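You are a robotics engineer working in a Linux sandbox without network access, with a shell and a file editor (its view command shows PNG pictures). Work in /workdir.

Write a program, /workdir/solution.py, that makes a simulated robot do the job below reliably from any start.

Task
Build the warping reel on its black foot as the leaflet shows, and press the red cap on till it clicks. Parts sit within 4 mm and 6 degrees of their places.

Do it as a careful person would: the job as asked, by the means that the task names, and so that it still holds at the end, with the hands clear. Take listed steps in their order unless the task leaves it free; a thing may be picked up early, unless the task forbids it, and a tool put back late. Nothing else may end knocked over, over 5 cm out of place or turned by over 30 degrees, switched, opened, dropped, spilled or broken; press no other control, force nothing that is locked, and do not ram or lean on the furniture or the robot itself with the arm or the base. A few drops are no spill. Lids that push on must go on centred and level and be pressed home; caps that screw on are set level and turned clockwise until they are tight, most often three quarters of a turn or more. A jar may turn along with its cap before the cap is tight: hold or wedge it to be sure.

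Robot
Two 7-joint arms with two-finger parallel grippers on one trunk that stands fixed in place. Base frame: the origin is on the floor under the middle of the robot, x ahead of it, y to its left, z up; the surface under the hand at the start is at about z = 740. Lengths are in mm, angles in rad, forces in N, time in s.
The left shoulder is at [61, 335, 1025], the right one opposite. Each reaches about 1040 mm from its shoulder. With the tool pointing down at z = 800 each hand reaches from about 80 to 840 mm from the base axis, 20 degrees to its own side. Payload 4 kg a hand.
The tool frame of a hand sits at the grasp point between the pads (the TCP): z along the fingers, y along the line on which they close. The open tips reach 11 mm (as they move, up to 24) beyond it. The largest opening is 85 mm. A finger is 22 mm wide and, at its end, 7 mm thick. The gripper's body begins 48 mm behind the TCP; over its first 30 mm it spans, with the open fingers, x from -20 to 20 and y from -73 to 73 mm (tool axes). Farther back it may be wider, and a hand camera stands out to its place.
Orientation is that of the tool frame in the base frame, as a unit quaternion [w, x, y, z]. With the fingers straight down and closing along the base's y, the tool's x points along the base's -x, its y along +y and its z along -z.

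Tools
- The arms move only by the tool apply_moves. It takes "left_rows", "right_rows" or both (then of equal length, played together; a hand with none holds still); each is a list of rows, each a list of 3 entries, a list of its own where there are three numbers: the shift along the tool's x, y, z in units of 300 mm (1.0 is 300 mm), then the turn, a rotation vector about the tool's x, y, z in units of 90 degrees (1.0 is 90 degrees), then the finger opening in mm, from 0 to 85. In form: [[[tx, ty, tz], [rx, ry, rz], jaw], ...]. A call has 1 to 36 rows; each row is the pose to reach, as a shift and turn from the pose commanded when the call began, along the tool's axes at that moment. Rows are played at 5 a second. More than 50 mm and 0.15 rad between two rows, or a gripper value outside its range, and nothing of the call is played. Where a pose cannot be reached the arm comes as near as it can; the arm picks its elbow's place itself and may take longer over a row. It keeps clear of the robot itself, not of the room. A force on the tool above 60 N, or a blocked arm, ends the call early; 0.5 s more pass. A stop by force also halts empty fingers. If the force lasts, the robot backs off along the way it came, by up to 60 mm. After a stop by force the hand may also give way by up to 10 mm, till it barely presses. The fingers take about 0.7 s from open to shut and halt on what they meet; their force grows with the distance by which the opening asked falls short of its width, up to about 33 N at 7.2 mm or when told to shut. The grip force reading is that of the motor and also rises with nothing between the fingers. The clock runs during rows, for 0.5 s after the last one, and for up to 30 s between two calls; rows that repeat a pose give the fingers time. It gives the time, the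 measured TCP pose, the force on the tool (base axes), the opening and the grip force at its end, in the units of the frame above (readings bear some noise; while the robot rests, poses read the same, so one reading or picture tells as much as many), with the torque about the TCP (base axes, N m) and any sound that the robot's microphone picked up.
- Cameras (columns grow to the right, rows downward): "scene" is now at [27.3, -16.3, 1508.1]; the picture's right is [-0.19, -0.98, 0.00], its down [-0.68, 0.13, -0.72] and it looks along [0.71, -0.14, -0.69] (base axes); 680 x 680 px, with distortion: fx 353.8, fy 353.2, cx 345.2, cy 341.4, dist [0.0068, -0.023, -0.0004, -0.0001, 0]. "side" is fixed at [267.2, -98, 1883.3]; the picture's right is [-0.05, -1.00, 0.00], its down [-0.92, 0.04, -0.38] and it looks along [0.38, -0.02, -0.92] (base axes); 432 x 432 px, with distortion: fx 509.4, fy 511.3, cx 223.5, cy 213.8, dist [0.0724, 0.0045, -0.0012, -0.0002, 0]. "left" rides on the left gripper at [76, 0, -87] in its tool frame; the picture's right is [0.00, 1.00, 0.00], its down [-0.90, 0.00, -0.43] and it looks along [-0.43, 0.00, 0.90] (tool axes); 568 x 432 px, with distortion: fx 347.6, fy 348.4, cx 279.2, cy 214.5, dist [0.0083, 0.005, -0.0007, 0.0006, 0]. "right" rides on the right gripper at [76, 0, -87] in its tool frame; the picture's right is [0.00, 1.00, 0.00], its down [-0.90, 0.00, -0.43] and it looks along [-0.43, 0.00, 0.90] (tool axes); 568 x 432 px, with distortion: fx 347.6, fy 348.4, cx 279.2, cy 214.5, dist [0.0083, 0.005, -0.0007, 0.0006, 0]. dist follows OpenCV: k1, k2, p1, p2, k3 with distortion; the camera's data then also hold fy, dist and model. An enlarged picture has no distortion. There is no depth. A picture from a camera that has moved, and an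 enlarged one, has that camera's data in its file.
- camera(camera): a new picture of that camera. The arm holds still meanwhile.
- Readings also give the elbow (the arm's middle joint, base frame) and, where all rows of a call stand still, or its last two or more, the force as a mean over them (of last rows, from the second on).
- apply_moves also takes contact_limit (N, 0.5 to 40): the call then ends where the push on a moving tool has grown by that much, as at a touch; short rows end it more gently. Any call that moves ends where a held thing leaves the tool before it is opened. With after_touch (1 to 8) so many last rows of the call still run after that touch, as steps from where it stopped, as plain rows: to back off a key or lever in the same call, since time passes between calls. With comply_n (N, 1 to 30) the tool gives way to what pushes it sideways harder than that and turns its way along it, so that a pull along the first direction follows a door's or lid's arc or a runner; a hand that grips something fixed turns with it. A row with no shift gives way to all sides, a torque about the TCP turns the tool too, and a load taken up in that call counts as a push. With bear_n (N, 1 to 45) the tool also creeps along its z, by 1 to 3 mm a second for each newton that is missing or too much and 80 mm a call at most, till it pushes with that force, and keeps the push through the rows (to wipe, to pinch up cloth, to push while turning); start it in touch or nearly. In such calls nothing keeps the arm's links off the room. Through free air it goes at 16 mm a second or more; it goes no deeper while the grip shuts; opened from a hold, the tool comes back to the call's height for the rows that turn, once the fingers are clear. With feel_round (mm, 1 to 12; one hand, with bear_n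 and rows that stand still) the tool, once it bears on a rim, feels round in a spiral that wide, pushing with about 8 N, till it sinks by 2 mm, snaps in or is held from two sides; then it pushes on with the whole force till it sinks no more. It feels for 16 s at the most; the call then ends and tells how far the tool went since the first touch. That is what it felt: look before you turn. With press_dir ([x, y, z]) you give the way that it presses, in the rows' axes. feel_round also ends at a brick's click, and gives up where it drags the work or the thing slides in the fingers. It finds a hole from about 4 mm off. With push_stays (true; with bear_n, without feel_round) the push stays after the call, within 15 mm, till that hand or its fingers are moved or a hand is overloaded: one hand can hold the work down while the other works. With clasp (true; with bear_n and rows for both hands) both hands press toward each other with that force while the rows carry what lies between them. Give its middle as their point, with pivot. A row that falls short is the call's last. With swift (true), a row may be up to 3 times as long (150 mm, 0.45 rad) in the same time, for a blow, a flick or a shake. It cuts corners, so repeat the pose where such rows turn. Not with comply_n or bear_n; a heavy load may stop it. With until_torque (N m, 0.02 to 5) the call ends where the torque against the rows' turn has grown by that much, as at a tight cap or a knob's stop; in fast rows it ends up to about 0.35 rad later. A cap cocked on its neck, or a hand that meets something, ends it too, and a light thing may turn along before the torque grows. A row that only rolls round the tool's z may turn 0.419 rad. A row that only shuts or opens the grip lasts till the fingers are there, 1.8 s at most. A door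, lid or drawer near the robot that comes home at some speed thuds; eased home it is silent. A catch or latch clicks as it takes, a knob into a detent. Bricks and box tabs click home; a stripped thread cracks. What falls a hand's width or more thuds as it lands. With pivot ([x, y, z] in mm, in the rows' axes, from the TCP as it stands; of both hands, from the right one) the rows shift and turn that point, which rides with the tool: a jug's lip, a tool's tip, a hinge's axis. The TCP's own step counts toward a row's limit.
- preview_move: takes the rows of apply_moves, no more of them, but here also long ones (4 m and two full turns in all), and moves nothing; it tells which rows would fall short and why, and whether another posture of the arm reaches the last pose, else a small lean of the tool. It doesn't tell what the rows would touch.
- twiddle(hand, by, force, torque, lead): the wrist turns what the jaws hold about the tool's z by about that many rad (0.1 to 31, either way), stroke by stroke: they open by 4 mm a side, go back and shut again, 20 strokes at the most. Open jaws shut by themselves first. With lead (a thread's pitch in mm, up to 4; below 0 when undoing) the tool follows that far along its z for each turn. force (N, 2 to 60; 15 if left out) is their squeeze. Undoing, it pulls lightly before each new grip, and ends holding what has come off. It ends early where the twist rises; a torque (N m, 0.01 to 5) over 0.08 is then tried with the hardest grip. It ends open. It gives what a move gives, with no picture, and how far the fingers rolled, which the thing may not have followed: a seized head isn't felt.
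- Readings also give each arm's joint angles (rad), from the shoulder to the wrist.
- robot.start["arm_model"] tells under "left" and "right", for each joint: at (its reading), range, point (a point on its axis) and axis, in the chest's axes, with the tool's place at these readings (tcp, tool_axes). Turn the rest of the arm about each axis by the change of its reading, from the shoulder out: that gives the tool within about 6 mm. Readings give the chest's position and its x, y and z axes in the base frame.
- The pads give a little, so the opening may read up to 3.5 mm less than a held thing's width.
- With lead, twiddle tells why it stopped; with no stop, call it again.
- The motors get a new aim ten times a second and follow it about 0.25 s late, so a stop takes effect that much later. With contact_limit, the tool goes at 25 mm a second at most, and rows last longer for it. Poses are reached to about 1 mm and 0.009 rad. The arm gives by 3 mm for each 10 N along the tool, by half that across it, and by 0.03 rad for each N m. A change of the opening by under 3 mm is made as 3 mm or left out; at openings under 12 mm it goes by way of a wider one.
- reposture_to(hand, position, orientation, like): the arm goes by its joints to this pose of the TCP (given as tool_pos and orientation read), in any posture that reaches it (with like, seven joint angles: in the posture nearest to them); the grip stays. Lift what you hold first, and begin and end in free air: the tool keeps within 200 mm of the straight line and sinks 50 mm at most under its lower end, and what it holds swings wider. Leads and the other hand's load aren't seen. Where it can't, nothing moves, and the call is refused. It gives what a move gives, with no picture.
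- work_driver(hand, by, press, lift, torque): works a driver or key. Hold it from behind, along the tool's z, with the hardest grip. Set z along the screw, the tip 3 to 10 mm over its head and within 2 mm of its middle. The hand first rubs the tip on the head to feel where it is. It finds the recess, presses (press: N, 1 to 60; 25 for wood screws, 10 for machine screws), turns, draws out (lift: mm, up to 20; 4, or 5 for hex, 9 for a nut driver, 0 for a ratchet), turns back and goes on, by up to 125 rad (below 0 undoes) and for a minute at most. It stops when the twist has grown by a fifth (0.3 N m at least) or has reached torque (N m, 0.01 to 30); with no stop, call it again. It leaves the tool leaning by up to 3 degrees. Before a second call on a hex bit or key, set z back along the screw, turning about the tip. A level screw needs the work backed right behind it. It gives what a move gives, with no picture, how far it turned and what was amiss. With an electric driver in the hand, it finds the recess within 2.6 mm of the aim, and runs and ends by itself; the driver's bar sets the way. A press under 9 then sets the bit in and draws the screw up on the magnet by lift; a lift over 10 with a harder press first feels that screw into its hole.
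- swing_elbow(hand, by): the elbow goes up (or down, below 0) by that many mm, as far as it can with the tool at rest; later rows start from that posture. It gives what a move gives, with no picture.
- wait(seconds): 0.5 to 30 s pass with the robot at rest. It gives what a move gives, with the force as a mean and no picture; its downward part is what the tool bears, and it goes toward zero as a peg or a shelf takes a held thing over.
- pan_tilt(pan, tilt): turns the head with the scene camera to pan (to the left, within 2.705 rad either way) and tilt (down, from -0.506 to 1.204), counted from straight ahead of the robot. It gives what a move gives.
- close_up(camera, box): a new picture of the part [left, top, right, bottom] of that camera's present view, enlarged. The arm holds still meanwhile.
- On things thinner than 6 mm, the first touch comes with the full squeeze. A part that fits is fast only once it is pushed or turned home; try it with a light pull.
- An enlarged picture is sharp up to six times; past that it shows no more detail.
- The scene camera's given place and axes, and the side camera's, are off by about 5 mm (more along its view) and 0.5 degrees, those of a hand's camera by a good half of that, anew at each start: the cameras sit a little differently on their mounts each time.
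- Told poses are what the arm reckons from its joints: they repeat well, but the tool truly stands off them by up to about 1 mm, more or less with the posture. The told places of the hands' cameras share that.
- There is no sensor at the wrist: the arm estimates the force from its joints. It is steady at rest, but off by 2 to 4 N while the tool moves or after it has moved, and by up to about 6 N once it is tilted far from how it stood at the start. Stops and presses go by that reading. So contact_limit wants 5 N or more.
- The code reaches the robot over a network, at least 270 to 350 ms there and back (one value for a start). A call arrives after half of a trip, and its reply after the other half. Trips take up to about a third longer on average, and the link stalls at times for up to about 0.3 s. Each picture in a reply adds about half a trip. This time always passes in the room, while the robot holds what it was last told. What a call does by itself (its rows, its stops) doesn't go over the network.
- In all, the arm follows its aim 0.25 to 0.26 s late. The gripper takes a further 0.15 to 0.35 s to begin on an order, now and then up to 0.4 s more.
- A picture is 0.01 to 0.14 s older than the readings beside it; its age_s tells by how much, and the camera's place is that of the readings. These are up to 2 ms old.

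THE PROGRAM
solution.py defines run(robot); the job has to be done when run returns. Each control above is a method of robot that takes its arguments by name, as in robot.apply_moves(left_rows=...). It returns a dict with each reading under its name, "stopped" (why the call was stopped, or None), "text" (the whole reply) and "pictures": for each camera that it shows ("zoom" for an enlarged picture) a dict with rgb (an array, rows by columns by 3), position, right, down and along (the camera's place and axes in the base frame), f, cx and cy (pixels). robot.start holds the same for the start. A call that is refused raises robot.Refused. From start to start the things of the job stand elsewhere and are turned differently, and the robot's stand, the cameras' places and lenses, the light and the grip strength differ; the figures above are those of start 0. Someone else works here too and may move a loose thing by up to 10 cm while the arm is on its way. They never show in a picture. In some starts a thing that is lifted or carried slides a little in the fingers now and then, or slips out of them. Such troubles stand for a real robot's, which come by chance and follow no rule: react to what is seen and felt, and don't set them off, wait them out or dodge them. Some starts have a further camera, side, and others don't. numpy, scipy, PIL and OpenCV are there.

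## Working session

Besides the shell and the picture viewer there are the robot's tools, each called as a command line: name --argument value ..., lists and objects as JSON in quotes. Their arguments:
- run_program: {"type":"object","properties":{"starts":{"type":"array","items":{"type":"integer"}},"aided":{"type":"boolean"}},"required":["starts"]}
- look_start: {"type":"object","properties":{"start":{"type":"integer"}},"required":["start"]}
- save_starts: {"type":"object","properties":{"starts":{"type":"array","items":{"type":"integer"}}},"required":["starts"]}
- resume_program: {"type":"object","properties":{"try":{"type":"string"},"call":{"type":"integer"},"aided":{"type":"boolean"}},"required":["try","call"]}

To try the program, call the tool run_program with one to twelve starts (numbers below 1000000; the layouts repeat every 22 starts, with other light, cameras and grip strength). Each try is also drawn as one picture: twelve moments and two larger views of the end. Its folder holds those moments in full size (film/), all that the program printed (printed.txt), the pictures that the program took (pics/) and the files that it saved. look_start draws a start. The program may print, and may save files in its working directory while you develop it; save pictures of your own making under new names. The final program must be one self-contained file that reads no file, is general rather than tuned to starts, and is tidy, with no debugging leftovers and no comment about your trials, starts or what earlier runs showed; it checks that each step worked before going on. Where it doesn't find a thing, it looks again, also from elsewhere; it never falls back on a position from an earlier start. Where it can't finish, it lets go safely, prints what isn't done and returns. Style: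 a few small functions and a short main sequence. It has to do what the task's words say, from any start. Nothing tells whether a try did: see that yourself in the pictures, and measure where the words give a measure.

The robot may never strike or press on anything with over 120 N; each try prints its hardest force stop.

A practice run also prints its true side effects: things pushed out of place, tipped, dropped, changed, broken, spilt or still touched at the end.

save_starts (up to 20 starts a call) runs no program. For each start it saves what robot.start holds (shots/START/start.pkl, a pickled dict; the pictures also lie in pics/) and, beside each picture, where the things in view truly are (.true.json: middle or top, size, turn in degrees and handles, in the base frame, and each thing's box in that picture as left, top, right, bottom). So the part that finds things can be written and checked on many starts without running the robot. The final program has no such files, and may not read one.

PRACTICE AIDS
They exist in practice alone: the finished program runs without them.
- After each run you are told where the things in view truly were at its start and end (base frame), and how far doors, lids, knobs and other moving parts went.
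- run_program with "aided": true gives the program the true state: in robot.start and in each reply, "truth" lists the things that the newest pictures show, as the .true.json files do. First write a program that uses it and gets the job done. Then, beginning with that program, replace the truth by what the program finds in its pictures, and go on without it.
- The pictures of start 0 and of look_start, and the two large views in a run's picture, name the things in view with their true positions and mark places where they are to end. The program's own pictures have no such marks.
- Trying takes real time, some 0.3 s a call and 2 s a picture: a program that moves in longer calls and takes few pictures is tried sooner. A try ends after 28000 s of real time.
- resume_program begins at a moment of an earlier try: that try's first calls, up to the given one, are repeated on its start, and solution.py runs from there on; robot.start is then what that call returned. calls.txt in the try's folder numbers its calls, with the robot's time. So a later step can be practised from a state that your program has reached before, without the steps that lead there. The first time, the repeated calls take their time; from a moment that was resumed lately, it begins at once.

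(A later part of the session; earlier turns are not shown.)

```bash
cd /workdir && cat dev/p4_hand.py dev/p5_grip.py
```

```text
# ---------------------------------------------------------------- the hands

GOOD_EASE = 0.35


class Trouble(Exception):
    """A step went wrong, and has to be tried afresh."""


def width_across(shape, tool):
    """How wide a part is between the fingers, given the tool's pose in the part's own axes."""
    width, height = {RING: (54, 8), ARM: (26, 18), STAVE: (18, 152), CAP: (22, 18)}[shape]
    return height if abs(tool[2, 1]) > 0.7 else width


class Linkage:
    """The joints of an arm. It follows rows with the least turn of its joints, so its posture can be foreseen."""

    def __init__(self, model, chest):
        self.zero, self.ends = np.array(model["at"]), np.array(model["range"])
        self.points, self.axes = carry(chest, model["point"]), unit(np.array(model["axis"])) @ chest[:3, :3].T
        self.tool = chest @ frame(model["tcp"], np.transpose(model["tool_axes"]))

    def place(self, joints):
        """The tool's pose, a point on each joint's axis, and how each joint moves the tool."""
        turns = Rotation.from_rotvec(self.axes * (joints - self.zero)[:, None]).as_matrix()
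        steps = [frame(point - axes @ point, axes) for point, axes in zip(self.points, turns)]
        links = np.array(list(accumulate(steps, np.matmul)))
        tool, axes = links[-1] @ self.tool, np.einsum("kij,kj->ki", links[:, :3, :3], self.axes)
        points = np.einsum("kij,kj->ki", links[:, :3, :3], self.points) + links[:, :3, 3]
        return tool, points, np.hstack([np.cross(axes, tool[:3, 3] - points) / 300, axes])

    def leeway(self, joints, poses, sway):
        """At each of these poses, how far (in rad) the joints are from their ends and the elbow from hanging low.

        `sway` first moves the elbow aside, to allow for what can't be foreseen.
        """
        joints, leeway = joints + sway * np.linalg.svd(self.place(joints)[2].T)[2][-1], []
        for pose in poses:
            for _ in range(2):
                tool, points, slope = self.place(joints)
                miss = np.r_[(pose - tool)[:3, 3] / 300, np.radians(turn_of(pose @ inv(tool)))]
                joints += slope @ np.linalg.solve(slope.T @ slope + 0.001 * np.eye(6), miss)
            upper_arm, reach = points[[3, 5]] - points[1]
            droop = np.radians(angle_between(np.cross(reach, upper_arm), np.cross(reach, UP)))
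            room = np.minimum(joints - self.ends[:, 0], self.ends[:, 1] - joints) * (1, 1, 1, 5, 1, 3, 1)
            leeway.append(min(room.min(), 1.7 - droop))
        return np.array(leeway)


class Hand:
    """One arm with its gripper and its camera. Both hands share the newest readings."""

    def __init__(self, robot, name, readings):
        self.robot, self.name, self.readings = robot, name, readings
        self.side = 1 if name == "left" else -1
        chest = frame(readings["chest position"], np.transpose(readings["chest axes"]))
        self.linkage = Linkage(robot.start["arm_model"][name], chest)
        self.shoulder = self.linkage.points[1]
        self.aim, self.opening = self.pose, 85.0
        self.correction = np.eye(4)
        self.held, self.grip, self.heard = None, None, set()
        self.rest = shift(400, 560 * self.side, 1030) @ pointing(30 * self.side, 15)

    @property
    def pose(self):
        w, x, y, z = self.readings[self.name + "_orientation"]
        return frame(self.readings[self.name + "_tool_pos"], Rotation.from_quat([x, y, z, w]).as_matrix())

    @property
    def width(self):
        return self.readings[self.name + "_gripper_width"]

    @property
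    def joints(self):
        return np.array(self.readings[self.name + "_joint angles"])

    def note(self, reply):
        self.readings.update(reply)
        self.heard |= {sound for sound in ("snap", "click") if sound in reply["text"]}
        if self.held:
            self.held.pose = self.pose @ self.grip
        return reply

    def play(self, poses, **options):
        """Plays the poses as rows; tells whether they ran to the end."""
        rows = []
        for pose in poses:
            way = inv(self.aim) @ pose
            rows.append([list(way[:3, 3] / 300), list(turn_of(way) / 90), float(self.opening)])
        reply = self.note(self.robot.apply_moves(**{self.name + "_rows": rows}, **options))
        if not (reply["stopped"] or options) and span(poses[-1], self.pose) > 5:
            self.note(self.robot.wait(seconds=0.5))
        miss = inv(poses[-1]) @ self.pose
        arrived = not reply["stopped"] and norm(miss[:3, 3]) < 5 and norm(turn_of(miss)) < 3
        if arrived and "bear_n" not in options:
            self.aim = poses[-1]
        elif options and "measured one" not in str(reply["stopped"]) and norm(turn_of(miss)) < 1:
            self.aim = frame(self.pose[:3, 3], poses[-1][:3, :3])
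        else:
            self.aim = self.pose
        if self.held and (self.width < width_across(self.held.shape, inv(self.grip)) - 5
                          or "left the tool" in str(reply["stopped"])):
            part, self.held = self.held, None
            raise Trouble(f"the {part.shape.name} slipped out of the fingers")
        return arrived

    def move(self, *targets, step=45.0, pause=0):
        """Moves straight from pose to pose, starting and ending softly; tells whether it got there."""
        poses = []
        for start, end in zip((self.aim, *targets), targets):
            way = inv(start) @ end
            count = int(np.ceil(1.57 * max(norm(way[:3, 3]) / step, norm(turn_of(way)) / 8) - 0.01))
            poses += [between(start, end, (1 - np.cos(np.pi * (k + 1) / count)) / 2) for k in range(count)]
            poses += [end] * (count > 0 and end is not targets[-1])
        poses += [targets[-1]] * pause
        return all(self.play(poses[k:k + 36]) for k in range(0, len(poses), 36))

    def feel_to(self, target, force, speed=25.0):
        """Moves toward a pose till the push grows by a force; tells whether the way was free."""
        count = int(np.ceil(span(self.aim, target) / (speed / 5) + 0.01))
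        poses = [between(self.aim, target, (k + 1) / count) for k in range(count)]
        return all(self.play(poses[k:k + 36], contact_limit=force) for k in range(0, count, 36))

    def feel(self, way, force, speed=25.0):
        return self.feel_to(frame(way) @ self.aim, force, speed)

    def press(self, force, **options):
        """Pushes straight down with a force."""
        self.play([self.aim] * 6, bear_n=force, press_dir=list(-self.aim[2, :3]), **options)

    def wriggle(self, depth, radius=2.4):
        """Goes down on a narrow helix, so that edges which lie on each other find their gap without force."""
        steps = [turn(z=45 * k) @ shift(radius * min(k / 3, 1, (34 - k) / 3), 0, -depth * k / 34) for k in range(1, 35)]
        return self.play([frame(step[:3, 3]) @ self.aim for step in steps], contact_limit=16)

    def settle(self, target, within=0.35):
        """Corrects what the arm's joints leave over, till the measured pose is the target."""
        for gain in (1.0, 0.8, 0.7, 0.7, 0.6):
            miss = inv(self.pose) @ target
            if norm(miss[:3, 3]) < within and norm(turn_of(miss)) < 0.4:
                break
            self.play([between(self.aim, self.aim @ miss, gain)] * 2)
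        self.take_bearings()

    def take_bearings(self):
        """Reckons from the measured place again, so that small errors of the rows don't add up."""
        self.aim = frame(self.pose[:3, 3], self.aim[:3, :3])

    def set_fingers(self, opening):
        self.opening = opening
        self.play([self.aim] * 3)

    def facing(self, pose):
        """How far the tool is rolled from having its camera away from the shoulder."""
        return wrapped(heading_of(pose) - self.outward(pose[:3, 3] - WRIST_BEHIND * pose[:3, 2]))

    def reaches(self, pose, spare=17.0):
        """Whether the arm, with its elbow up, gets to a pose with some reach to spare."""
        wrist = pose[:3, 3] - WRIST_BEHIND * pose[:3, 2] - self.shoulder
        length = norm(wrist)
        if not 260 + spare < length < UPPER_ARM + FOREARM - spare or wrist[0] < 140:
            return False
        along = (length ** 2 + FOREARM ** 2 - UPPER_ARM ** 2) / (2 * length)
        forearm = along * unit(wrist) - np.sqrt(FOREARM ** 2 - along ** 2) * unit(UP - wrist * wrist[2] / length ** 2)
        return angle_between(forearm, pose[:3, 2]) < 120 - spare / 2 and abs(self.facing(pose)) < 160 - spare

    def outward(self, point):
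        """The heading from the shoulder to a point."""
        return bearing(point - self.shoulder)

    def solids(self, pose, opening=None):
        """The hand at a pose with what it holds, or empty with a given opening."""
        if opening is not None:
            return hand_at(pose, opening)
        if self.held:
            return [*hand_at(pose, self.width), Thing(self.held.shape, pose @ self.grip)]
        return hand_at(pose, self.opening)

    def clearance(self, pose, things, opening=None):
        """The least distance of the hand at a pose, and of what it holds, from the things and the table."""
        return min(min(solid.clearance(things), solid.lowest() - TABLE_Z) for solid in self.solids(pose, opening))

    def at_height(self, pose, height):
        """The pose with its lowest point this high over the table, drawn in as far as the arm's reach requires."""
        rise = TABLE_Z + height - min(solid.lowest() for solid in self.solids(pose))
        pose = shift(z=rise if self.held else max(rise, 0)) @ pose
        inward = unit((self.shoulder - pose[:3, 3] + WRIST_BEHIND * pose[:3, 2]) * (1, 1, 0))
        drawn = (frame(inward * way) @ pose for way in range(0, 200, 10))
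        return next((near for near in drawn if self.reaches(near)), pose)

    def ways(self, target, things):
        """The ways to the target that keep clear of the things: high with an empty hand, and low with a load."""
        start = self.aim
        ends = [(pose, self.clearance(pose, things)) for pose in (start, target)]

        def free(*poses):
            for a, b in zip(poses, poses[1:]):
                count = int(np.ceil(span(a, b) / 14))
                for k in sorted(range(1, count + 1), key=lambda k: -(k & -k)):
                    pose = between(a, b, k / count)
                    margin = min(16, *(gap - 1.5 + 0.04 * span(end, pose) for end, gap in ends))
                    if not (self.reaches(pose, 6) or span(start, pose) < 60) or self.clearance(pose, things) < margin:
                        return False
            return True

        def way_out(pose, height):
            steps = [pose @ shift(z=-way) for way in (0, 50, 110)]
            steps += [aside(pose, swing, way) for way in (50, 100, 160) for swing in (180, 135, -135, 90, -90, 0)]
            ways = ([pose, step, self.at_height(step, height)] for step in steps)
            return next((way for way in ways if free(*way)), None)

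        if span(start, target) < 260 and free(start, target):
            yield [target]
        for height in (55, 90, 130, 175, 220, 270) if self.held else (225, 270, 180, 130, 310):
            if (leave := way_out(start, height)) and (arrive := way_out(target, height)):
                yield from (leave[1:] + via + arrive[::-1] for via in self.detours(leave[-1], arrive[-1], height)
                            if free(leave[-1], *via, arrive[-1]))

    def detours(self, start, end, height):
        """Poses to pass between two others, so that the wrist can go round its straight position on either side."""
        def held(pose, swing=0, tilt=12):
            return self.at_height(frame(pose[:3, 3]) @ pointing(self.outward(pose[:3, 3]) + swing, tilt), height)

        middle = between(start, end, 0.5)
        yield from ([], [held(middle)], [held(start), held(end)])
        for swing in (45, -45):
            yield from ([held(middle, swing, 35)], [held(start, swing, 40), held(start, swing, 10), held(end)])

    def ease(self, poses):
        """The least leeway of the arm on a way, less what it lacks at the start, or else that at the end."""
        steps = [between(a, b, share) for a, b in zip([self.aim, *poses], poses)
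                 for share in np.linspace(0, 1, 2 + int(span(a, b) / 20))]
        leeway = np.min([self.linkage.leeway(self.joints, steps, sway) for sway in (-0.25, 0.25)], axis=0)
        return min(leeway.min() + max(0.45 - leeway[0], 0), leeway[-1])

    def easiest(self, target, things, onward):
        """The first way that leaves the arm in a good posture, also for the poses that follow, or else the best."""
        best, most = None, -np.inf
        for way in islice(self.ways(target, things), 18):
            ease = self.ease([*way, *onward])
            best, most = (way, ease) if ease > most + 0.05 else (best, most)
            if most > GOOD_EASE:
                break
        return best, most

    def has_way(self, target, things):
        return any(self.ease(way) > 0 for way in islice(self.ways(target, things), 18))

    def way_to(self, target, things, onward):
        """The way to the target. A hand that is hemmed in rises first; an arm that would wind up is put right."""
        way, ease = self.easiest(target, things, onward)
        if way is None and self.aim[2, 3] < TABLE_Z + 250:
            self.rise(things)
            way, ease = self.easiest(target, things, onward)
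        if way and ease < 0.1:
            if self.held:
                self.nod([target, *onward], things)
            else:
                self.unwind(things)
            way, ease = self.easiest(target, things, onward)
        if ease < -0.1:
            raise Trouble(f"there is no free way for the {self.name} hand")
        return way

    def travel(self, target, things, onward=(), pause=0):
        """Goes to the target, setting out afresh if it strays without having touched anything."""
        for _ in range(2):
            if self.move(*self.way_to(target, things, onward), step=32 if self.held else 48, pause=pause):
                return self.take_bearings()
            if self.readings["stopped"]:
                break
        raise Trouble(f"the {self.name} hand was held up on its way")

    def rise(self, things):
        """Goes straight up by 45 mm, or as far as nothing is over the hand and what it holds."""
        least = min(self.clearance(self.aim, things), 3) - 1.5
        way = next((z - 5 for z in range(10, 50, 5) if self.clearance(shift(z=z) @ self.aim, things) < least), 45)
        self.move(shift(z=way) @ self.aim, step=15)

    def straighten(self):
        """Goes to the rest pose by the joints, with the elbow up and the wrist unwound."""
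        x, y, z, w = Rotation.from_matrix(self.rest[:3, :3]).as_quat()
        posture = [-0.6, 0.1, 0.0, 1.9, 0.0, 0.9, 0.1]
        if np.abs(self.joints - posture).max() > 0.45 and self.pose[2, 3] > TABLE_Z + 280:
            with suppress(self.robot.Refused):
                self.note(self.robot.reposture_to(hand=self.name, position=list(self.rest[:3, 3]),
                                                  orientation=[w, x, y, z], like=posture))
                self.aim = self.pose

    def unwind(self, things):
        """Rises high over everything, and straightens the arm from there."""
        self.move(*next(self.ways(self.at_height(self.aim, 380), things), [self.aim]))
        self.straighten()

    def nod(self, onward, things):
        """Tips the tool to the side that best suits the poses ahead, taking the wrist through its straight position."""
        nods = [shift(z=20) @ self.aim @ turn(z=side) @ turn(x=15) @ turn(z=-side) for side in range(0, 360, 20)]
        eases = [self.ease([pose, self.at_height(pose, 220), *onward]) for pose in nods]
        eases = np.min([np.roll(eases, step) for step in (-1, 0, 1)], axis=0)
        for k in np.argsort(-eases):
            if eases[k] > 0.1 and self.clearance(nods[k], things) > 12:
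                return self.move(nods[k])
        return False

    def park(self, things):
        if span(self.aim, self.rest) > 20:
            self.travel(self.rest, things)
            self.straighten()

    def camera_pose(self, pose):
        return pose @ CAMERA_MOUNT @ self.correction

    def view(self, points=None):
        """A picture from the hand's camera: whole, or enlarged to show some points."""
        whole = self.robot.start["pictures"][self.name]
        part = points is not None and zoom_box(whole, self.camera_pose(self.pose), points)
        if part and part[2] - part[0] < 0.9 * whole["rgb"].shape[1]:
            picture = self.robot.close_up(camera=self.name, box=part)["pictures"]["zoom"]
        else:
            picture = self.robot.camera(camera=self.name)["pictures"][self.name]
        return View(picture, self.correction, hand_at(self.pose, self.width))

    def viewpoints(self, point, things, distances, swing, sidestep=0.0, tilts=(28, 40, 15, 55)):
        """A pose from which the camera sees the point, or two that step aside by a share of the distance, or none."""
        for distance, tilt, off in product(distances, tilts, (0, 25, -25, 50, -50, 80, -80)):
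            pose = pointing(self.outward(point) + swing + off, tilt)
            camera = self.camera_pose(pose)
            pose[:3, 3] = point - camera[:3, 3] - distance * unit(camera[:3, 2] - 0.1 * camera[:3, 1])
            stands = [pose @ shift(y=y * distance) for y in {-sidestep, sidestep}]
            if all(self.reaches(stand) and self.clearance(stand, things) > 20 and not any(
                    thing.hides(np.array([point]), self.camera_pose(stand)[:3, 3], 6)[0] for thing in things
                    if thing.gap([point]) > 8) for stand in stands):
                return sorted(stands, key=lambda stand: norm(stand[:3, 3] - self.aim[:3, 3]))
        return []


def zoom_box(picture, camera_pose, points):
    """The part of a camera's picture that shows these points."""
    size, local = np.array(picture["rgb"].shape[1::-1]), carry(inv(camera_pose), points)
    pixels = picture["f"] * local[:, :2] / np.maximum(local[:, 2:], 1) + (picture["cx"], picture["cy"])
    half = size / 2 * np.clip((np.ptp(pixels, axis=0) / size).max(), 1 / 6, 1)
    middle = np.clip((pixels.min(0) + pixels.max(0)) / 2, half, size - half)
    return [int(round(value)) for value in (*(middle - half), *(middle + half))]


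# ---------------------------------------------------------------- choosing grips

HOVER = 42.0
BEST_TILT = {RING: 55, ARM: 35, STAVE: 28, CAP: 20}
TILTS = (-35, -28, -20, -8, 8, 20, 28, 35, 42, 48, 52, 55, 58)


def level_frame(thing):
    """The thing's pose, turned by quarter turns so that its z points most nearly up."""
    pose = thing.pose if thing.shape is ARM else thing.pose @ turn(z=bearing(thing.pose[2]))
    quarters = [turn(x, y) for x, y in ((0, 0), (180, 0), (90, 0), (-90, 0), (0, 90), (0, -90))]
    return max((pose @ quarter for quarter in quarters), key=lambda level: level[2, 2])


def low_grip(tilt, width, height, depth):
    """The tool's pose round a spot: the pads' lowest corner at a height, and their middle at a depth over it."""
    pose, slope = pointing(0, tilt), np.tan(np.radians(abs(tilt)))
    ahead = (min(depth / slope, 22 * np.hypot(1, slope) - depth * slope) - depth * slope) / 2 * np.sign(tilt)
    corner = carry(pose, (-11 * np.sign(tilt), 0, tip_reach(width)))
    return frame((-ahead, 0, height) - corner) @ pose


def grips(thing):
    """The ways to take a part as it lies, each as a cost and the tool's pose in the part's own axes."""
    level = inv(thing.pose) @ level_frame(thing)
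    on_end = thing.shape is not ARM and abs(level[2, 2]) > 0.9
    for heading in range(0, 360, 15 if on_end else 90):
        side = level @ turn(z=heading)
        length, width, height = np.abs(carry(inv(side), thing.shape.corners)).max(0)
        if width > 30:
            continue
        if height > 30:
            yield from ((0, side @ shift(z=height - 32) @ pointing(0, tilt) @ shift(z=-6)) for tilt in TILTS)
            continue
        backs = {ARM: ((0, 46), (1.5, 58), (3, 72), (5, 98)), STAVE: ((0, 44), (0, -44), (3, 0))}.get(
            thing.shape, ((0, 0),) if thing.shape is RING and on_end else ((0, 0), (1, 3), (1, -3), (3, 6), (3, -6)))
        for tilt, (cost, back), lift in product(TILTS, backs, (0, 1, 2, 3) if on_end else (0, 2)):
            tool = low_grip(tilt, 2 * width, min(0.275 * height, 2.2) + lift - height, min(height, 8))
            yield cost + 1.2 * lift, side @ shift(-back) @ tool


def variants(shape, pose):
    """All the poses that look the same as this one."""
    flips = [pose, pose @ turn(x=180)] if shape in (RING, STAVE) else [pose]
    return [flip @ turn(z=spin) for flip in flips for spin in range(0, 360, 180 if shape is ARM else 15)]


def tilt_of(tool):
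    """How far the fingers are tilted from straight down toward the camera's side."""
    return np.degrees(np.arctan2(tool[2, 0], -tool[2, 2]))


def awkwardness(hand, pose, rise):
    """The cost of coming down to a pose: for a rolled wrist, a stretched or cramped arm and slanting jaws."""
    if abs(pose[2, 1]) > 0.4 or not -42 < tilt_of(pose) < 72 or not (
            hand.reaches(pose) and hand.reaches(shift(z=rise + 8) @ pose)):
        return np.inf
    stretch = norm(pose[:3, 3] - WRIST_BEHIND * pose[:3, 2] - hand.shoulder)
    return (hand.facing(pose) / 50) ** 2 + max(stretch - 670, 380 - stretch, 0) / 25 + 4 * abs(pose[2, 1])


def crowding(hand, pose, opening, things, rise):
    """The cost of the things that the open hand passes on its way straight down to a pose."""
    gap = 7.0
    for z in (0, *np.linspace(9, rise, 2 + int(rise / 30))):
        gap = min(gap, hand.clearance(shift(z=z) @ pose, things, opening) + 6.5 * (z == 0))
        if gap < (7 if z == 0 else 1.5):
            return np.inf
    return 1.5 * (7 - gap)


def cheapest(options, further_cost):
    """Of (cost, option), the least total cost and its option, working out further costs only where needed."""
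    least, best = np.inf, None
    for cost, option in sorted(options, key=lambda option: option[0]):
        if cost >= least - 0.3:
            break
        total = cost + further_cost(option)
        least, best = (total, option) if total < least else (least, best)
    return least, best


class Goal:
    """A place to bring a part to: straight down from `rise` over it, with the camera on top if it is a seat."""

    def __init__(self, shape, pose, rise, is_seat):
        self.shape, self.pose, self.rise, self.is_seat = shape, pose, rise, is_seat
        self.variants = np.array(variants(shape, pose))

    def poses(self, tool):
        """The variants of the goal, with a round part turned so that the jaws of this grip are level in some."""
        return self.variants @ turn(z=-wrapped(bearing(tool[:3, 1]), 15) * (self.shape is not ARM))

    def tilt_costs(self, tool):
        """For each variant of the goal, the cost of the tilt that the tool would have there."""
        tools = (self.poses(tool) @ tool).transpose(1, 2, 0)
        tilts, level = tilt_of(tools), np.abs(tools[2, 1]) < 0.3
        if self.is_seat:
            return np.where(level & (tilts > 14) & (tilts < 72), np.abs(tilts - BEST_TILT[self.shape]) / 5, np.inf)
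        return np.where(level & (tilts > -41) & (tilts < 61), 0.0, np.inf)

    def best(self, hand, tool, things):
        """The cost of bringing the part here with this grip, and the variant of the goal to take for it."""
        opening = width_across(self.shape, tool) + 10
        options = [(awkwardness(hand, pose @ tool, self.rise), pose)
                   for cost, pose in zip(self.tilt_costs(tool), self.poses(tool))
                   if cost < np.inf and hand.reaches(aside(pose @ tool, 180, 70 if self.is_seat else 30, self.rise))]
        return cheapest(options, lambda pose: crowding(hand, pose @ tool, opening, things, self.rise))


def best_grip(hand, thing, tools, goal, things, balked):
    """The cost and the best of these grips with which the hand can both take the part and bring it to the goal."""
    onward, options = {}, []
    for cost, tool in tools:
        cost += goal.tilt_costs(tool).min()
        if cost < np.inf and all(span(pose, thing.pose @ tool) > 40 for pose in balked):
            options.append((cost + awkwardness(hand, thing.pose @ tool, HOVER), tool))

    def further_cost(tool):
        alike = tuple(np.round([*tool[2], norm(tool[:2, 3])], 2))
        if alike not in onward:
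            onward[alike] = goal.best(hand, tool, things)[0]
        if onward[alike] == np.inf:
            return np.inf
        return onward[alike] + crowding(hand, thing.pose @ tool, width_across(thing.shape, tool) + 13, things, HOVER)

    return cheapest(options, further_cost)
```

```bash
cd /workdir && cat dev/p6_bench.py
```

```text
# ---------------------------------------------------------------- the work bench

ORDER = (RING, ARM, ARM, STAVE, STAVE, STAVE, STAVE, ARM, ARM, CAP)


class Bench:
    """What is known of the things on the table, and the looks that keep it up to date."""

    def __init__(self, robot):
        self.robot, readings = robot, dict(robot.start)
        self.left, self.right = self.hands = Hand(robot, "left", readings), Hand(robot, "right", readings)
        self.head_picture = self.overview = self.table = self.foot = self.leaflet = self.rack = None
        self.head_correction = np.eye(4)
        self.built, self.loose, self.balked = [], [], []
        self.begun = self.looks = 0

    def parts(self, shape):
        return [part for part in self.built if part.shape is shape]

    def fixed(self):
        return [thing for thing in (self.foot, self.leaflet, self.rack, *self.built) if thing]

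    def things(self, but=None):
        return [thing for thing in self.fixed() + self.loose if thing is not but]

    def lacking(self):
        """The shapes of the parts that the reel still lacks, in their order."""
        return [shape for k, shape in enumerate(ORDER) if ORDER[:k].count(shape) >= len(self.parts(shape))]

    def next_shape(self):
        return next(iter(self.lacking()), None)

    def missing(self, shape):
        """How many parts of this shape are neither on the reel nor known to lie somewhere."""
        return ORDER.count(shape) - sum(part.shape is shape for part in self.built + self.loose)

    def strike_off(self, part):
        """Notes that a part is no longer where it was; from now on the next seat is in doubt."""
        (self.built if part in self.built else self.loose).remove(part)
        self.begun, self.looks = len(self.built) + 1, 0

    def in_doubt(self):
        """Whether the next part has been taken already, so that it may have got onto its seat."""
        return self.begun > len(self.built)

    def hands_for(self, point):
        return sorted(self.hands, key=lambda hand: norm(point - hand.shoulder))

    def on_axle(self, part):
        """Whether a part is well down the axle, where it would jam if it were simply pulled up."""
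        return (part.shape in (RING, ARM) and norm((part.at - self.foot.at)[:2]) < 8
                and part.at[2] < TABLE_Z + UPPER_CROSS - 10)

    def covering(self):
        """The topmost arm, if the next part is a stave and an upper arm lies over its seat."""
        if self.next_shape() is STAVE and is_covered(Thing(STAVE, self.seat().pose), self.built):
            return self.parts(ARM)[-1]
        return None

    def bring_in(self, hand):
        """Gets the other hand out of this one's way."""
        for other in self.hands:
            if other is not hand:
                other.park(self.things())

    def get_ready(self):
        """Gets a first overview, and sets all three cameras right by the foot."""
        self.find_fixtures()
        self.survey()
        for hand in self.hands:
            self.calibrate(hand)
        measured = self.foot.at.copy()
        self.survey()
        offset, eye = frame(measured - self.foot.at), View(self.head_picture).pose
        if norm(offset[:3, 3]) > 30:
            raise Trouble("the foot is not where it was")
        self.head_correction = inv(eye) @ offset @ eye @ self.head_correction
        self.table = carry(offset, self.table)
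        move_all(self.things(), offset)

    def find_fixtures(self):
        """Finds the table, the foot and the leaflet with the head's camera."""
        for hand in self.hands:
            if self.foot is None:
                hand.move(frame(hand.rest[:3, 3], hand.aim[:3, :3]))
                hand.straighten()
            hand.park(self.things())
        for pan, tilt in ((0, 0.85), (0.15, 0.7), (-0.15, 0.95)):
            self.left.note(self.robot.pan_tilt(pan=pan, tilt=tilt))
            self.head_picture = self.robot.camera(camera="scene")["pictures"]["scene"]
            view = View(self.head_picture, self.head_correction)
            self.table, self.foot = table_outline(view), find_foot(view)
            self.leaflet = self.foot and find_leaflet(view.keep_to(self.table), self.foot)
            if self.leaflet:
                return
        raise Trouble("the foot and the leaflet are not in sight")

    def calibrate(self, hand):
        """Works out how the hand's camera sits on its mount, from looks at the foot."""
        self.bring_in(hand)
        marks, sights = np.array([(0, 0, 12), (0, 0, AXLE_TOP - 8)]), []
        for swing, tilt, distance in ((0, 45, 300), (45, 58, 230), (0, 28, 290), (-45, 58, 230)):
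            for pose in hand.viewpoints(self.foot.at + 80 * UP, self.things(), (distance, distance + 40), swing,
                                        tilts=(tilt, tilt + 10)):
                hand.travel(pose, self.things(), pause=1)
                view = hand.view()
                guesses = [Thing(FOOT, frame(place)) for place in foot_places(view, self.foot)]
                foot = best_of(guesses, [view], [], (5, 5, 5, 0, 0, 0), 12)[0]
                if fit([foot], [view], [], (5, 5, 5, 1, 1, 0)) > 0.5:
                    sights.append((view.pose, carry(inv(view.pose) @ foot.pose, marks)))
                    self.foot.pose = shift(*foot.at[:2], TABLE_Z)
        if len(sights) < 2:
            raise Trouble(f"the {hand.name} hand's camera doesn't see the foot")

        def misses(values):
            correction, foot = shift(*values[:3]) @ turn(*values[3:6]), shift(*values[6:], TABLE_Z)
            errors = [(carry(inv(pose @ correction) @ foot, marks) - seen) / (0.5, 0.5, 0.8) for pose, seen in sights]
            return np.r_[np.ravel(errors), values[:6] / (2, 2, 3, 0.25, 0.25, 0.25)]

        values = least_squares(misses, np.r_[np.zeros(6), self.foot.at[:2]], loss="soft_l1").x
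        if np.abs(misses(values)).max() > 7:
            raise Trouble("the foot has moved between two looks")
        hand.correction = hand.correction @ shift(*values[:3]) @ turn(*values[3:6])
        self.foot.pose = shift(*values[6:], TABLE_Z)

    def head_view(self, points):
        """A picture of some points from the head's camera, with both hands away; the reel's pose follows it."""
        for hand in self.hands:
            hand.park(self.things())
        part = zoom_box(self.head_picture, View(self.head_picture).pose, points)
        view = View(self.robot.close_up(camera="scene", box=part)["pictures"]["zoom"], self.head_correction)
        self.follow_foot(view, [])
        self.follow_arms([view], [], 180)
        return view.keep_to(self.table)

    def hand_views(self, point, radius=None):
        """Two pictures of a place from a hand's camera, enlarged to a radius round it if one is given.

        Till a part has been taken, each further look comes from another side.
        """
        distances, sidestep = ((200, 250, 300, 350), 0.4) if radius else ((300, 350, 400), 0.25)
        swing, views = (0, 30, -30, 55, -55)[self.looks % 5], []
        self.looks += 1
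        for hand in self.hands_for(point):
            for pose in [] if views else hand.viewpoints(point, self.things(), distances, swing, sidestep):
                self.bring_in(hand)
                hand.travel(pose, self.things())
                views.append(hand.view(radius and ball(point, radius)).keep_to(self.table))
        return views

    def survey(self):
        """Looks over the whole table."""
        self.overview = self.head_view(box((400, 880), self.foot.at[1] + np.array([-560, 620]), (TABLE_Z,)))
        self.scan([self.overview], ARM)
        self.rack = find_rack(self.overview, [thing for thing in self.things(but=self.rack)
                                              if thing.shape is not STAVE or thing in self.built]) or self.rack
        for shape in (RING, CAP, STAVE):
            self.scan([self.overview], shape)

    def inspect(self, point, shape, close):
        """Looks at a place with a hand's camera, and notes the parts of this shape there."""
        radius = {RING: 75, CAP: 50}.get(shape) if close else None
        if views := self.hand_views(point, radius):
            if self.rack:
                refit(self.rack, views, self.things(but=self.rack), 8, (3, 3, 0, 0, 0, 1), 0.5)
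            self.scan(views, shape, point if radius or shape in (ARM, STAVE) else None)

    def scan(self, views, shape, focus=None):
        """Replaces what is known of the loose parts of this shape by what the views show.

        Close views that are aimed at a focus make sure of the parts that are there, or that they show whole.
        """
        def aimed_at(pose):
            return focus is not None and norm((pose[:3, 3] - focus)[:2]) < 60

        def whole(part):
            return all(view.shows(carry(part.pose, shape.skin)).mean() > 0.7 for view in views)

        seated = []
        if self.in_doubt() and shape is self.next_shape() and shape is not CAP:
            seated = self.check_seat(views, aimed_at(self.seat().pose))
        known = [thing for thing in self.things() if thing in self.fixed() or thing.shape is not shape]
        earlier = [old for old in self.loose if old.shape is shape]
        in_sight = [old for old in earlier if all(view.shows(ball(old.at, 12), known).any() for view in views)]
        wanted = ORDER.count(shape) - len(self.parts(shape))
        found = seated + (staves_in(self.rack, views, known + seated) if shape is STAVE and self.rack else [])
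        if len(found) < wanted:
            spot = {ARM: spot_arms, RING: spot_ring, CAP: spot_cap, STAVE: spot_lying_staves}[shape]
            found += spot(views, known + found, in_sight)
        for part in found:
            part.sure = aimed_at(part.pose) or (focus is not None and whole(part) and part not in seated)
            part.score = likeness([part], views, known)
        found += [old for old in earlier if not (old in in_sight and whole(old))
                  and all(norm(new.at - old.at) > 22 for new in found + self.parts(shape))]
        found.sort(key=lambda part: -part.score)
        self.loose = [thing for thing in self.loose if thing.shape is not shape] + found[:wanted]

    def take_stock(self):
        """Looks afresh at everything, and from close by at a seat that a part may have got onto."""
        count = len(self.built)
        self.survey()
        if self.in_doubt():
            self.inspect(self.seat().pose[:3, 3], self.next_shape(), True)
        if len(self.built) > count:
            self.survey()

    def check_seat(self, views, sure, seat=None):
        """Looks for the next part at its seat. If it surely sits right it counts to the reel, and else it is given."""
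        shape, seat = self.next_shape(), self.seat().pose if seat is None else seat
        found = spot_on_seat(shape, seat, views, self.fixed())
        for part in found if sure else ():
            spin = turn_of(inv(seat) @ part.pose)[2] * (shape is ARM)
            if (abs(part.at[2] - seat[2, 3]) < 5 and angle_between(part.pose[:3, 2], seat[:3, 2]) < 4
                    and (abs(spin) < 20 or not self.parts(ARM))):
                self.built.append(Thing(shape, seat @ turn(z=spin)))
                return []
        return found

    def check_staves(self):
        """Looks whether all the staves still stand, from close by if in doubt. One that doesn't is loose again."""
        view = self.head_view(ball(self.foot.at + 100 * UP, 230))
        for stave in self.parts(STAVE):
            others = self.things(but=stave)
            if not is_upright(stave, [view], others, 0.5) and (views := self.hand_views(stave.at)):
                if not is_upright(stave, views, others, 0.35):
                    self.strike_off(stave)
                    return self.scan(views, STAVE, stave.at)
        return None

    def follow_foot(self, view, others):
        """Brings the place of the reel up to date, unless the hand hides the foot."""
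        reel = [self.foot, *self.built]
        hidden = view.shows(carry(self.foot.pose, FOOT_RIM), reel + others).mean() < 0.3
        if hidden and view.hand and self.next_shape() is STAVE:
            return None
        for place in foot_places(view, self.foot):
            foot, *built = (Thing(thing.shape, frame(place - self.foot.at) @ thing.pose) for thing in reel)
            if refit(foot, [view], others + built, 12, (3, 3, 0, 0, 0, 0), 0.42):
                return move_all(reel, frame((foot.at - self.foot.at) * (1, 1, 0)))
        raise Trouble("the foot is not where it was")

    def follow_arms(self, views, others, spin=25):
        """Brings the turn of each arm of the reel up to date."""
        arms, staves = self.parts(ARM), self.parts(STAVE)
        if arms:
            search(arms + staves, views[:1], others + [self.foot], 0, spin)
        for side in range(min(len(arms), 2)):
            group = arms[side::2] + [stave for stave in staves if arms[side].gap([stave.at - 69 * UP]) < 0]
            rest = others + [part for part in (self.foot, *self.built) if part not in group]
            search(group, views, rest, 0, 3)
            fit(group, views, rest, (0, 0, 0, 0, 0, 1))

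    def seat(self):
        """Where the next part belongs."""
        shape, arms = self.next_shape(), self.parts(ARM)
        count = len(arms)
        if shape is STAVE:
            holes = (carry(arm.pose, (x, 0, 0))[:2] for arm in arms for x in (HOLE_X, -HOLE_X))
            hole = next(hole for hole in holes if all(norm(hole - stave.at[:2]) > 30 for stave in self.parts(STAVE)))
            return Goal(shape, shift(*hole, TABLE_Z + LOWER_CROSS + 69), 25, True)
        level = {RING: BOSS_TOP + 4, CAP: CAP_LEVEL, ARM: LOWER_CROSS if count < 2 else UPPER_CROSS}[shape]
        pose = shift(*self.foot.at[:2], TABLE_Z + level)
        if shape is ARM:
            yaw = bearing(arms[max(count - 2, 0)].pose[:3, 0]) + 90 * (count == 1) if count else self.first_yaw()
            pose = pose @ turn(z=yaw) @ turn(x=180 * (count % 2))
        return Goal(shape, pose, TABLE_Z + AXLE_TOP + 8 - Thing(shape, pose).lowest(), True)

    def first_yaw(self):
        """The turn for the lower cross that is clear of the leaflet and within the left hand's reach."""
        def cost(yaw):
            poses = [shift(*self.foot.at[:2], TABLE_Z + LOWER_CROSS) @ turn(z=yaw + side) for side in (0, 90)]
            room = min(Thing(ARM, pose).clearance([self.leaflet, *filter(None, [self.rack])]) for pose in poses)
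            tools = [pose @ shift(-53, 0, 18) @ pointing(0, 42) for pose in poses]
            return (30 - room) / 3 + sum(min(awkwardness(self.left, tool, 176), 50) for tool in tools)

        return min(range(-110, 0, 5), key=cost)

    def resting_places(self, shape):
        """Where a part can be put down: in the rack, or on the bare table in ways that may lead to a better grip."""
        for hole in RACK_HOLES if shape is STAVE and self.rack else ():
            if Thing(STAVE, self.rack.pose @ shift(*hole)).clearance(self.things(but=self.rack)) > 15:
                yield Goal(shape, self.rack.pose @ shift(*hole), 25, False)
        attitudes = {RING: [turn()], STAVE: [turn(y=90)], CAP: [turn(), turn(y=90)],
                     ARM: [turn(x=180 * (len(self.parts(ARM)) % 2)), turn(y=90)]}[shape]
        spots = sorted(product((470, 530), range(-400, 401, 100)), key=lambda at: abs(abs(at[1]) - 240) + at[0] / 2)
        for attitude in attitudes:
            yaws = (0,) if attitude[2, 2] > 0.9 and shape is not ARM else (0, 90, 180, 270, 45, 135, 225, 315)
            for yaw, side in product(yaws, (1, -1)):
                poses = (shift(*spot, TABLE_Z - Thing(shape, attitude).lowest()) @ turn(z=yaw) @ attitude
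                         for spot in spots if spot[1] * side > 0)
                yield from (Goal(shape, pose, HOVER, False) for pose in islice(filter(
                    lambda pose: self.is_bare(Thing(shape, pose)), poses), 1))

    def is_bare(self, thing):
        """Whether the table is bare under and round a thing."""
        ground = np.vstack([carry(thing.pose, thing.shape.skin) + step for step in ball(0, 30)])
        ground[:, 2] = TABLE_Z
        green = self.overview.sample(self.overview.colours["green"], self.overview.pixels(ground))
        return green.mean() > 0.97 and thing.clearance(self.things()) >= 30
```

```bash
cd /workdir && cat dev/p7_job.py; cat dev/mockall.sh
```

```text
# ---------------------------------------------------------------- taking a part

def plan(bench, thing, seat, steps, others):
    """The hand, grip and goal of the first of so many moves that bring a part to its seat; None if there are none."""
    tools = list(grips(thing))
    for goal in bench.resting_places(thing.shape) if steps > 1 else [seat]:
        for hand in bench.hands_for((thing.at + goal.pose[:3, 3] * (steps > 1)) / (1 + (steps > 1))):
            tool = best_grip(hand, thing, tools, goal, others, bench.balked)[1]
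            if tool is not None:
                if steps == 1 or plan(bench, Thing(thing.shape, goal.pose), seat, steps - 1, others):
                    return hand, tool, goal
                break
    return None


def choose(bench):
    """The loose part to go on next, with its plan; None if it turns out to be on its seat.

    Parts that aren't known are looked for, also from elsewhere.
    """
    def rank(part):
        wrong_way_up = shape is ARM and abs(part.pose[2, 2] - seat.pose[2, 2]) > 0.3
        return part.clearance([bench.foot, *bench.built]) > 25, wrong_way_up, norm((part.at - bench.foot.at)[:2])

    shape, seat, count, hopeless = bench.next_shape(), bench.seat(), len(bench.built), []
    looks = chain([bench.survey], (partial(bench.inspect, np.array([x, bench.foot.at[1] + y, TABLE_Z]), shape, False)
                                   for y in (-250, 0, -500, 250, 500) for x in (780, 560)))
    while len(bench.built) == count:
        parts = [part for part in bench.loose if part.shape is shape and part not in hopeless]
        part = min(parts, key=rank, default=None)
        if (part is None or all(rank(part)[:2])) and bench.missing(shape) and (look := next(looks, None)):
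            look()
        elif part is None:
            raise Trouble(f"there is no {shape.name} that can be taken")
        elif not part.sure:
            in_rack = shape is STAVE and bench.rack and bench.rack.gap(part.corners()) < -5
            bench.inspect(carry(bench.rack.pose, (39, 0, 70)) if in_rack else part.at, shape, True)
            bench.loose = [other for other in bench.loose if other is not part]
        else:
            for steps in (1, 2, 3):
                if move := plan(bench, part, bench.seat(), steps, bench.things(but=part)):
                    return part, *move
            bench.balked.clear()
            if norm((part.at - seat.pose[:3, 3])[:2]) < 8:
                raise Trouble(f"a {shape.name} is stuck over its seat")
            hopeless.append(part)
    return None


def take(bench, hand, thing, tool):
    """Looks at the part once more from just over it, then grips and lifts it."""
    shape, others = thing.shape, bench.things(but=thing)
    bench.bring_in(hand)
    bench.balked.append(thing.pose @ tool)
    hand.opening = width_across(shape, tool) + 13
    hover = HOVER + 33 * (thing.corners()[:, 2].max() > (thing.pose @ tool)[2, 3] + 15)
    onward = [thing.pose @ tool, hand.at_height(thing.pose @ tool, 220)]
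    hand.travel(shift(z=hover) @ onward[0], bench.things(), onward)
    if hand.ease(onward) < GOOD_EASE:
        hand.unwind(bench.things())
        hand.travel(shift(z=hover) @ onward[0], bench.things(), onward)
    thing.sure = False
    if not refit(thing, [hand.view(thing.surroundings(16))], others, 5, (2, 2, 0.4, 0.5, 0.5, 2),
                 LEAST_SCORE[shape] - 0.07):
        raise Trouble(f"the {shape.name} is not where it was")
    target = thing.pose @ tool
    free = hand.move(shift(z=hover) @ target) and hand.feel((14 - hover) * UP, 10)
    if free:
        hand.settle(shift(z=14) @ target, 0.6)
        free = hand.feel(-14 * UP, 7, 12) or hand.pose[2, 3] < target[2, 3] + (5 if shape is ARM else 1.5)
    if not free:
        hand.move(shift(z=30) @ hand.aim)
        raise Trouble(f"something is in the way of the fingers at the {shape.name}")
    hand.set_fingers(0)
    if abs(hand.width - width_across(shape, tool) + 0.75) > 3.25:
        hand.set_fingers(width_across(shape, tool) + 13)
        hand.move(shift(z=HOVER) @ hand.aim)
        raise Trouble(f"the fingers missed the {shape.name}")
    grip = inv(hand.pose) @ thing.pose
    hand.held, hand.grip = thing, shift(y=-carry(grip, nearest_on_axis(shape, tool))[1]) @ grip
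    bench.strike_off(thing)
    bench.balked.clear()
    lift(bench, hand)


def nearest_on_axis(shape, tool):
    """The point of the part's long axis that lies between the pads."""
    return tool[:3, 3] * {ARM: (1, 0, 0), STAVE: (0, 0, 1)}.get(shape, (0, 0, 0))


def set_upright(hand):
    """Turns a leaning stave upright about its lower peg, which would jam if it were drawn out of its hole like that."""
    axis = level_frame(hand.held)[:3, 2]
    if angle_between(axis, UP) > 2:
        hand.feel_to(turn(*np.degrees(np.cross(axis, UP)), about=hand.held.at - 66 * axis) @ hand.aim, 9, 12)


def lift(bench, hand):
    """Lifts the part as far as nothing is over it, unless it is on the axle."""
    part = hand.held
    if part.shape is STAVE and abs(part.pose[2, 2]) > 0.9:
        set_upright(hand)
    if norm((part.at - bench.foot.at)[:2]) > 8:
        hand.rise(bench.things())
    elif not bench.on_axle(part):
        hand.feel((TABLE_Z + AXLE_TOP + 10 - part.lowest()) * UP, 8)


def measure_held(hand, views, others=()):
    """Finds how the part sits in the fingers, where it may have slid. An arm can't roll between the flat pads."""
    shape, pad = hand.held.shape, carry(hand.pose, (0, 0, 12))
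    slips = [(0, 0), (-5, 0), (5, 0), (-11, 0), (11, 0), (0, 5), (-5, 5), (5, 5), (0, 11)]
    guesses = [Thing(shape, shift(z=-sunk) @ turn(*angle * hand.pose[:3, 1], about=pad) @ hand.held.pose)
               for angle, sunk in slips]
    slack = (2, 2, 2, 0 if shape is ARM else 3, 3, 2)
    best, score = best_of(guesses, views, others, slack, 6, axes=hand.held.pose[:3, :3])
    if score < 0.45:
        raise Trouble(f"the {shape.name} doesn't show in the fingers")
    hand.held.pose, hand.grip = best.pose, inv(hand.pose) @ best.pose


def let_go(hand):
    hand.held = None
    hand.set_fingers(round(hand.width) + 12)
    hand.move(hand.aim @ shift(z=-32), step=15)


def put_down(bench, hand, *goals):
    """Puts the held part down at a goal or the first place that the hand can get to, or leaves it on the axle.

    Where a part has slid up between the fingers, they may have to touch the table before it does.
    """
    part = hand.held
    if bench.on_axle(part):
        return let_go(hand)
    poses = (goal.best(hand, inv(hand.grip) @ shift(z=-slid), bench.things())[1]
             for slid in (0, 10) for goal in chain(goals, bench.resting_places(part.shape)))
    pose = next((pose for pose in poses
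                 if pose is not None and hand.has_way(shift(z=25) @ pose @ inv(hand.grip), bench.things())), None)
    if pose is None:
        raise Trouble(f"there is no place to put the {part.shape.name} down")
    hand.travel(shift(z=25) @ pose @ inv(hand.grip), bench.things(), [pose @ inv(hand.grip)], pause=2)
    with suppress(Trouble):
        measure_held(hand, [hand.view(part.surroundings(10))])
    hand.move(shift(z=22) @ pose @ inv(hand.grip))
    hand.settle(shift(z=22) @ pose @ inv(hand.grip), 0.6)
    hand.feel(-24 * UP, 6, 7)
    part.pose, part.sure = shift(*(part.at - pose[:3, 3])[:2]) @ pose, True
    bench.loose.append(part)
    let_go(hand)


# ---------------------------------------------------------------- putting a part on

def stand_by(bench, hand, over, mate):
    """A pose close to the one over the seat, and not yet tried, from which the camera sees what the part goes on."""
    around = mate + circle(11, 0, count=8)[:, :3]
    for way, swing in product((22, 30, 38, 46, 56, 68, 82), (180, 90, -90, 135, -135)):
        pose = aside(over, swing, way, 6)
        if (not any(solid.hides(around, hand.camera_pose(pose)[:3, 3], 1).any() for solid in hand.solids(pose))
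                and hand.reaches(pose) and hand.clearance(pose, bench.things()) > 6
                and all(span(tried, pose) > 20 for tried in bench.balked)):
            bench.balked.append(pose)
            return pose
    raise Trouble(f"there is no place from which to see the seat of the {hand.held.shape.name}")


def measure_seat(bench, hand, views, seat):
    """The seat as the views show it, from the hole or the axle's tip that the part goes on."""
    shape = hand.held.shape
    bench.follow_foot(views[0], [hand.held])
    bench.follow_arms(views, [hand.held])
    now = bench.seat().pose
    if shape is STAVE:
        outward = bearing(now[:3, 3] - bench.foot.at)
        mate, others = Thing(ARM_END, shift(*now[:2, 3], TABLE_Z + LOWER_CROSS) @ turn(z=outward)), []
    else:
        mate, others = Thing(AXLE_TIP, bench.foot.pose), bench.built
    if not refit(mate, views[1:], [hand.held, *others], 6, (1, 1, 2 if shape is STAVE else 0.3, 0, 0, 0), 0.35):
        raise Trouble(f"the seat of the {shape.name} doesn't show")
    spin = wrapped(bearing(now[:3, 0]) - bearing(seat[:3, 0]), 180) if shape is ARM and bench.parts(ARM) else 0
    return frame((*mate.at[:2], now[2, 3]), (turn(z=spin) @ seat)[:3, :3])


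def line_up(bench, hand, goal):
    """Brings the held part exactly over its seat, and gives the seat."""
    part, seat = hand.held, goal.best(hand, inv(hand.grip), bench.things())[1]
    if seat is None:
        raise Trouble(f"the {part.shape.name} can't be brought to its seat with this grip")
    mate = seat[:3, 3] - 60 * UP if part.shape is STAVE else bench.foot.at + (AXLE_TOP - 6) * UP
    over = shift(z=goal.rise) @ seat @ inv(hand.grip)
    hand.travel(stand_by(bench, hand, over, mate), bench.things(), [over, seat @ inv(hand.grip)], pause=2)
    views = [hand.view(), hand.view(np.vstack([ball(mate, 16), ball(part.at, 32 if part.shape is RING else 20)]))]
    measure_held(hand, views)
    seat = measure_seat(bench, hand, views, seat)
    bench.balked.clear()
    over = shift(z=goal.rise) @ seat @ inv(hand.grip)
    if not hand.move(shift(z=6) @ over, over):
        raise Trouble(f"the {part.shape.name} was held up over its seat")
    hand.settle(over)
    return seat


def line_up_on_axle(bench, hand):
    """Levels a held part that is on the axle already, raises it clear of its seat and turns it; gives the seat."""
    part, views = hand.held, [hand.view(), hand.view(ball(hand.held.at, 32))]
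    measure_held(hand, views, bench.fixed())
    bench.follow_arms(views, [part])
    seat = min(bench.seat().variants, key=partial(span, part.pose))
    level = frame((*seat[:2, 3], part.at[2]), seat[:3, :3]) @ turn(z=turn_of(inv(seat) @ part.pose)[2])
    rise = max(seat[2, 3] + 21 - part.at[2], 2)
    for pose in (level, shift(z=rise) @ level, frame(level[:3, 3] + rise * UP, seat[:3, :3])):
        if not hand.feel_to(pose @ inv(hand.grip), 9):
            raise Trouble(f"the {part.shape.name} is stuck on the axle")
    return seat


def lower_to(hand, seat, height, force, speed):
    """Lowers the held part to a height over its seat, feeling round for the hole where it catches on an edge."""
    meant = seat[:2, 3].copy()
    for catches in range(3):
        way = (seat[:3, 3] - hand.held.at) * (0.7, 0.7, 1) + height * UP
        if way[2] > -2.5 or hand.feel(way, force, speed):
            return True
        left = hand.held.at[2] - seat[2, 3]
        if left < 5.5 or catches == 2 or (hand.held.shape is ARM and 8 < left < 22):
            break
        if left > 8:
            hand.press(9, feel_round=2 + catches)
            if norm(hand.held.at[:2] - meant) > 8:
                break
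            seat[:2, 3] = hand.held.at[:2]
    return left < 5.5


def lower(hand, seat):
    """Lowers the held part onto its seat, wriggling an arm into the other's notch; tells whether it got there."""
    entered, notch_down = hand.held.at[2] - seat[2, 3] - 34, hand.held.shape is ARM and bool(seat[2, 2] < 0)
    stages = [(entered, 7, 10)] if entered > 21 else [(21, 7, 10)] * notch_down
    stages += [(height, 10, 25) for height in np.arange(21, entered, 50)[::-1]]
    if not all(lower_to(hand, seat, *stage) for stage in stages):
        return False
    for height in (13, 5) if notch_down else ():
        hand.wriggle(hand.held.at[2] - seat[2, 3] - height)
    return lower_to(hand, seat, -1.5, 7, 10)


def press_home(hand):
    """Presses the cap on till it clicks; where no click is heard, a light pull tells whether it is fast."""
    for force in (14, 22, 30):
        hand.press(force)
        if hand.heard & {"snap", "click"}:
            break
    hand.press(2)
    return bool(hand.heard & {"snap", "click"}) or not hand.feel(6 * UP, 6, 4)


def put_on(bench, hand):
    """Puts the held part on its seat, lets go, and checks that it is there: the cap by its click, the rest by sight."""
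    shape, count = hand.held.shape, len(bench.built)
    seat = line_up_on_axle(bench, hand) if bench.on_axle(hand.held) else line_up(bench, hand, bench.seat())
    over = hand.aim
    hand.heard.clear()
    if not (lower(hand, seat) and (shape is not CAP or press_home(hand))):
        if not bench.on_axle(hand.held):
            hand.feel((over[2, 3] - hand.aim[2, 3]) * UP, 8)
        raise Trouble(f"the {shape.name} doesn't go home")
    let_go(hand)
    if shape is CAP:
        bench.built.append(Thing(shape, seat))
    else:
        bench.loose += bench.check_seat([hand.view(Thing(shape, seat).surroundings(18))], True, seat)
    if len(bench.built) == count:
        raise Trouble(f"the {shape.name} doesn't sit right")


# ---------------------------------------------------------------- the job

def mend(bench):
    """Checks the staves before more goes over them, and takes off the arms over one that has to go in anew."""
    if STAVE not in bench.lacking():
        bench.check_staves()
    while arm := bench.covering():
        if not (move := plan(bench, arm, Goal(ARM, arm.pose, HOVER, True), 1, bench.things(but=arm))):
            raise Trouble("the upper cross can't be taken off again")
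        hand, tool, _ = move
        take(bench, hand, arm, tool)
        put_down(bench, hand)


def fetch(bench):
    """Takes the next part with a grip that suits its seat, and gives the hand; None if the part is on its seat."""
    for _ in range(4):
        if not (choice := choose(bench)):
            return None
        part, hand, tool, goal = choice
        take(bench, hand, part, tool)
        if goal.is_seat:
            return hand
        put_down(bench, hand, goal)
    raise Trouble(f"no good grip on the {bench.next_shape().name} was found")


def add_part(bench, failures):
    """Puts the next part on the reel. After a failure it looks round again, or takes the part afresh."""
    hand, count = next((hand for hand in bench.hands if hand.held), None), len(bench.built)
    if hand and (failures % 3 == 0 or hand.held.shape is not bench.next_shape()):
        put_down(bench, hand)
    if not (hand and hand.held):
        if failures:
            bench.take_stock()
        if len(bench.built) > count:
            return
        mend(bench)
        hand = fetch(bench)
    if hand:
        put_on(bench, hand)


def persist(robot, step, tries):
    """Does a step, telling it how often it has failed, till it works; tells whether it did."""
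    for failures in range(tries):
        try:
            step(failures)
            return True
        except (Trouble, robot.Refused) as trouble:
            print(trouble)
    return False


def stand_back(bench, hand, failures):
    """Lets go of what the hand still holds, on the table or else on what is under it, and clears the hand away."""
    if hand.held and not failures:
        put_down(bench, hand)
    if hand.held:
        hand.feel((TABLE_Z - hand.held.lowest()) * UP, 7)
        let_go(hand)
    if failures:
        hand.move(shift(z=30) @ hand.aim)
    hand.park(bench.things())


def run(robot):
    bench = Bench(robot)
    if persist(robot, lambda failures: bench.get_ready(), 3):
        for _ in range(2 * len(ORDER)):
            if not (bench.lacking() and persist(robot, partial(add_part, bench), 10)):
                break
    for hand in bench.hands:
        persist(robot, partial(stand_back, bench, hand), 3)
    if bench.lacking():
        print("Not done:", ", ".join(shape.name for shape in bench.lacking()))
cd /workdir; export OMP_NUM_THREADS=1 OPENBLAS_NUM_THREADS=1; (python3 dev/mock.py 0 1 2 3 4 5 7 8 -v > /tmp/mock1.txt 2>&1 &  python3 dev/mock.py 9 11 12 13 14 16 17 19 -v > /tmp/mock2.txt 2>&1; wait); cat /tmp/mock[12].txt | grep -v "take \|put " | awk '/reposture/ {printf "R "; next} /least/ && !/calib/ {printf "%s ", $NF; next} /calib/ {printf "%s | ", $3; next} /^start/ {printf "%s: ", $2; next} {print}'
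```

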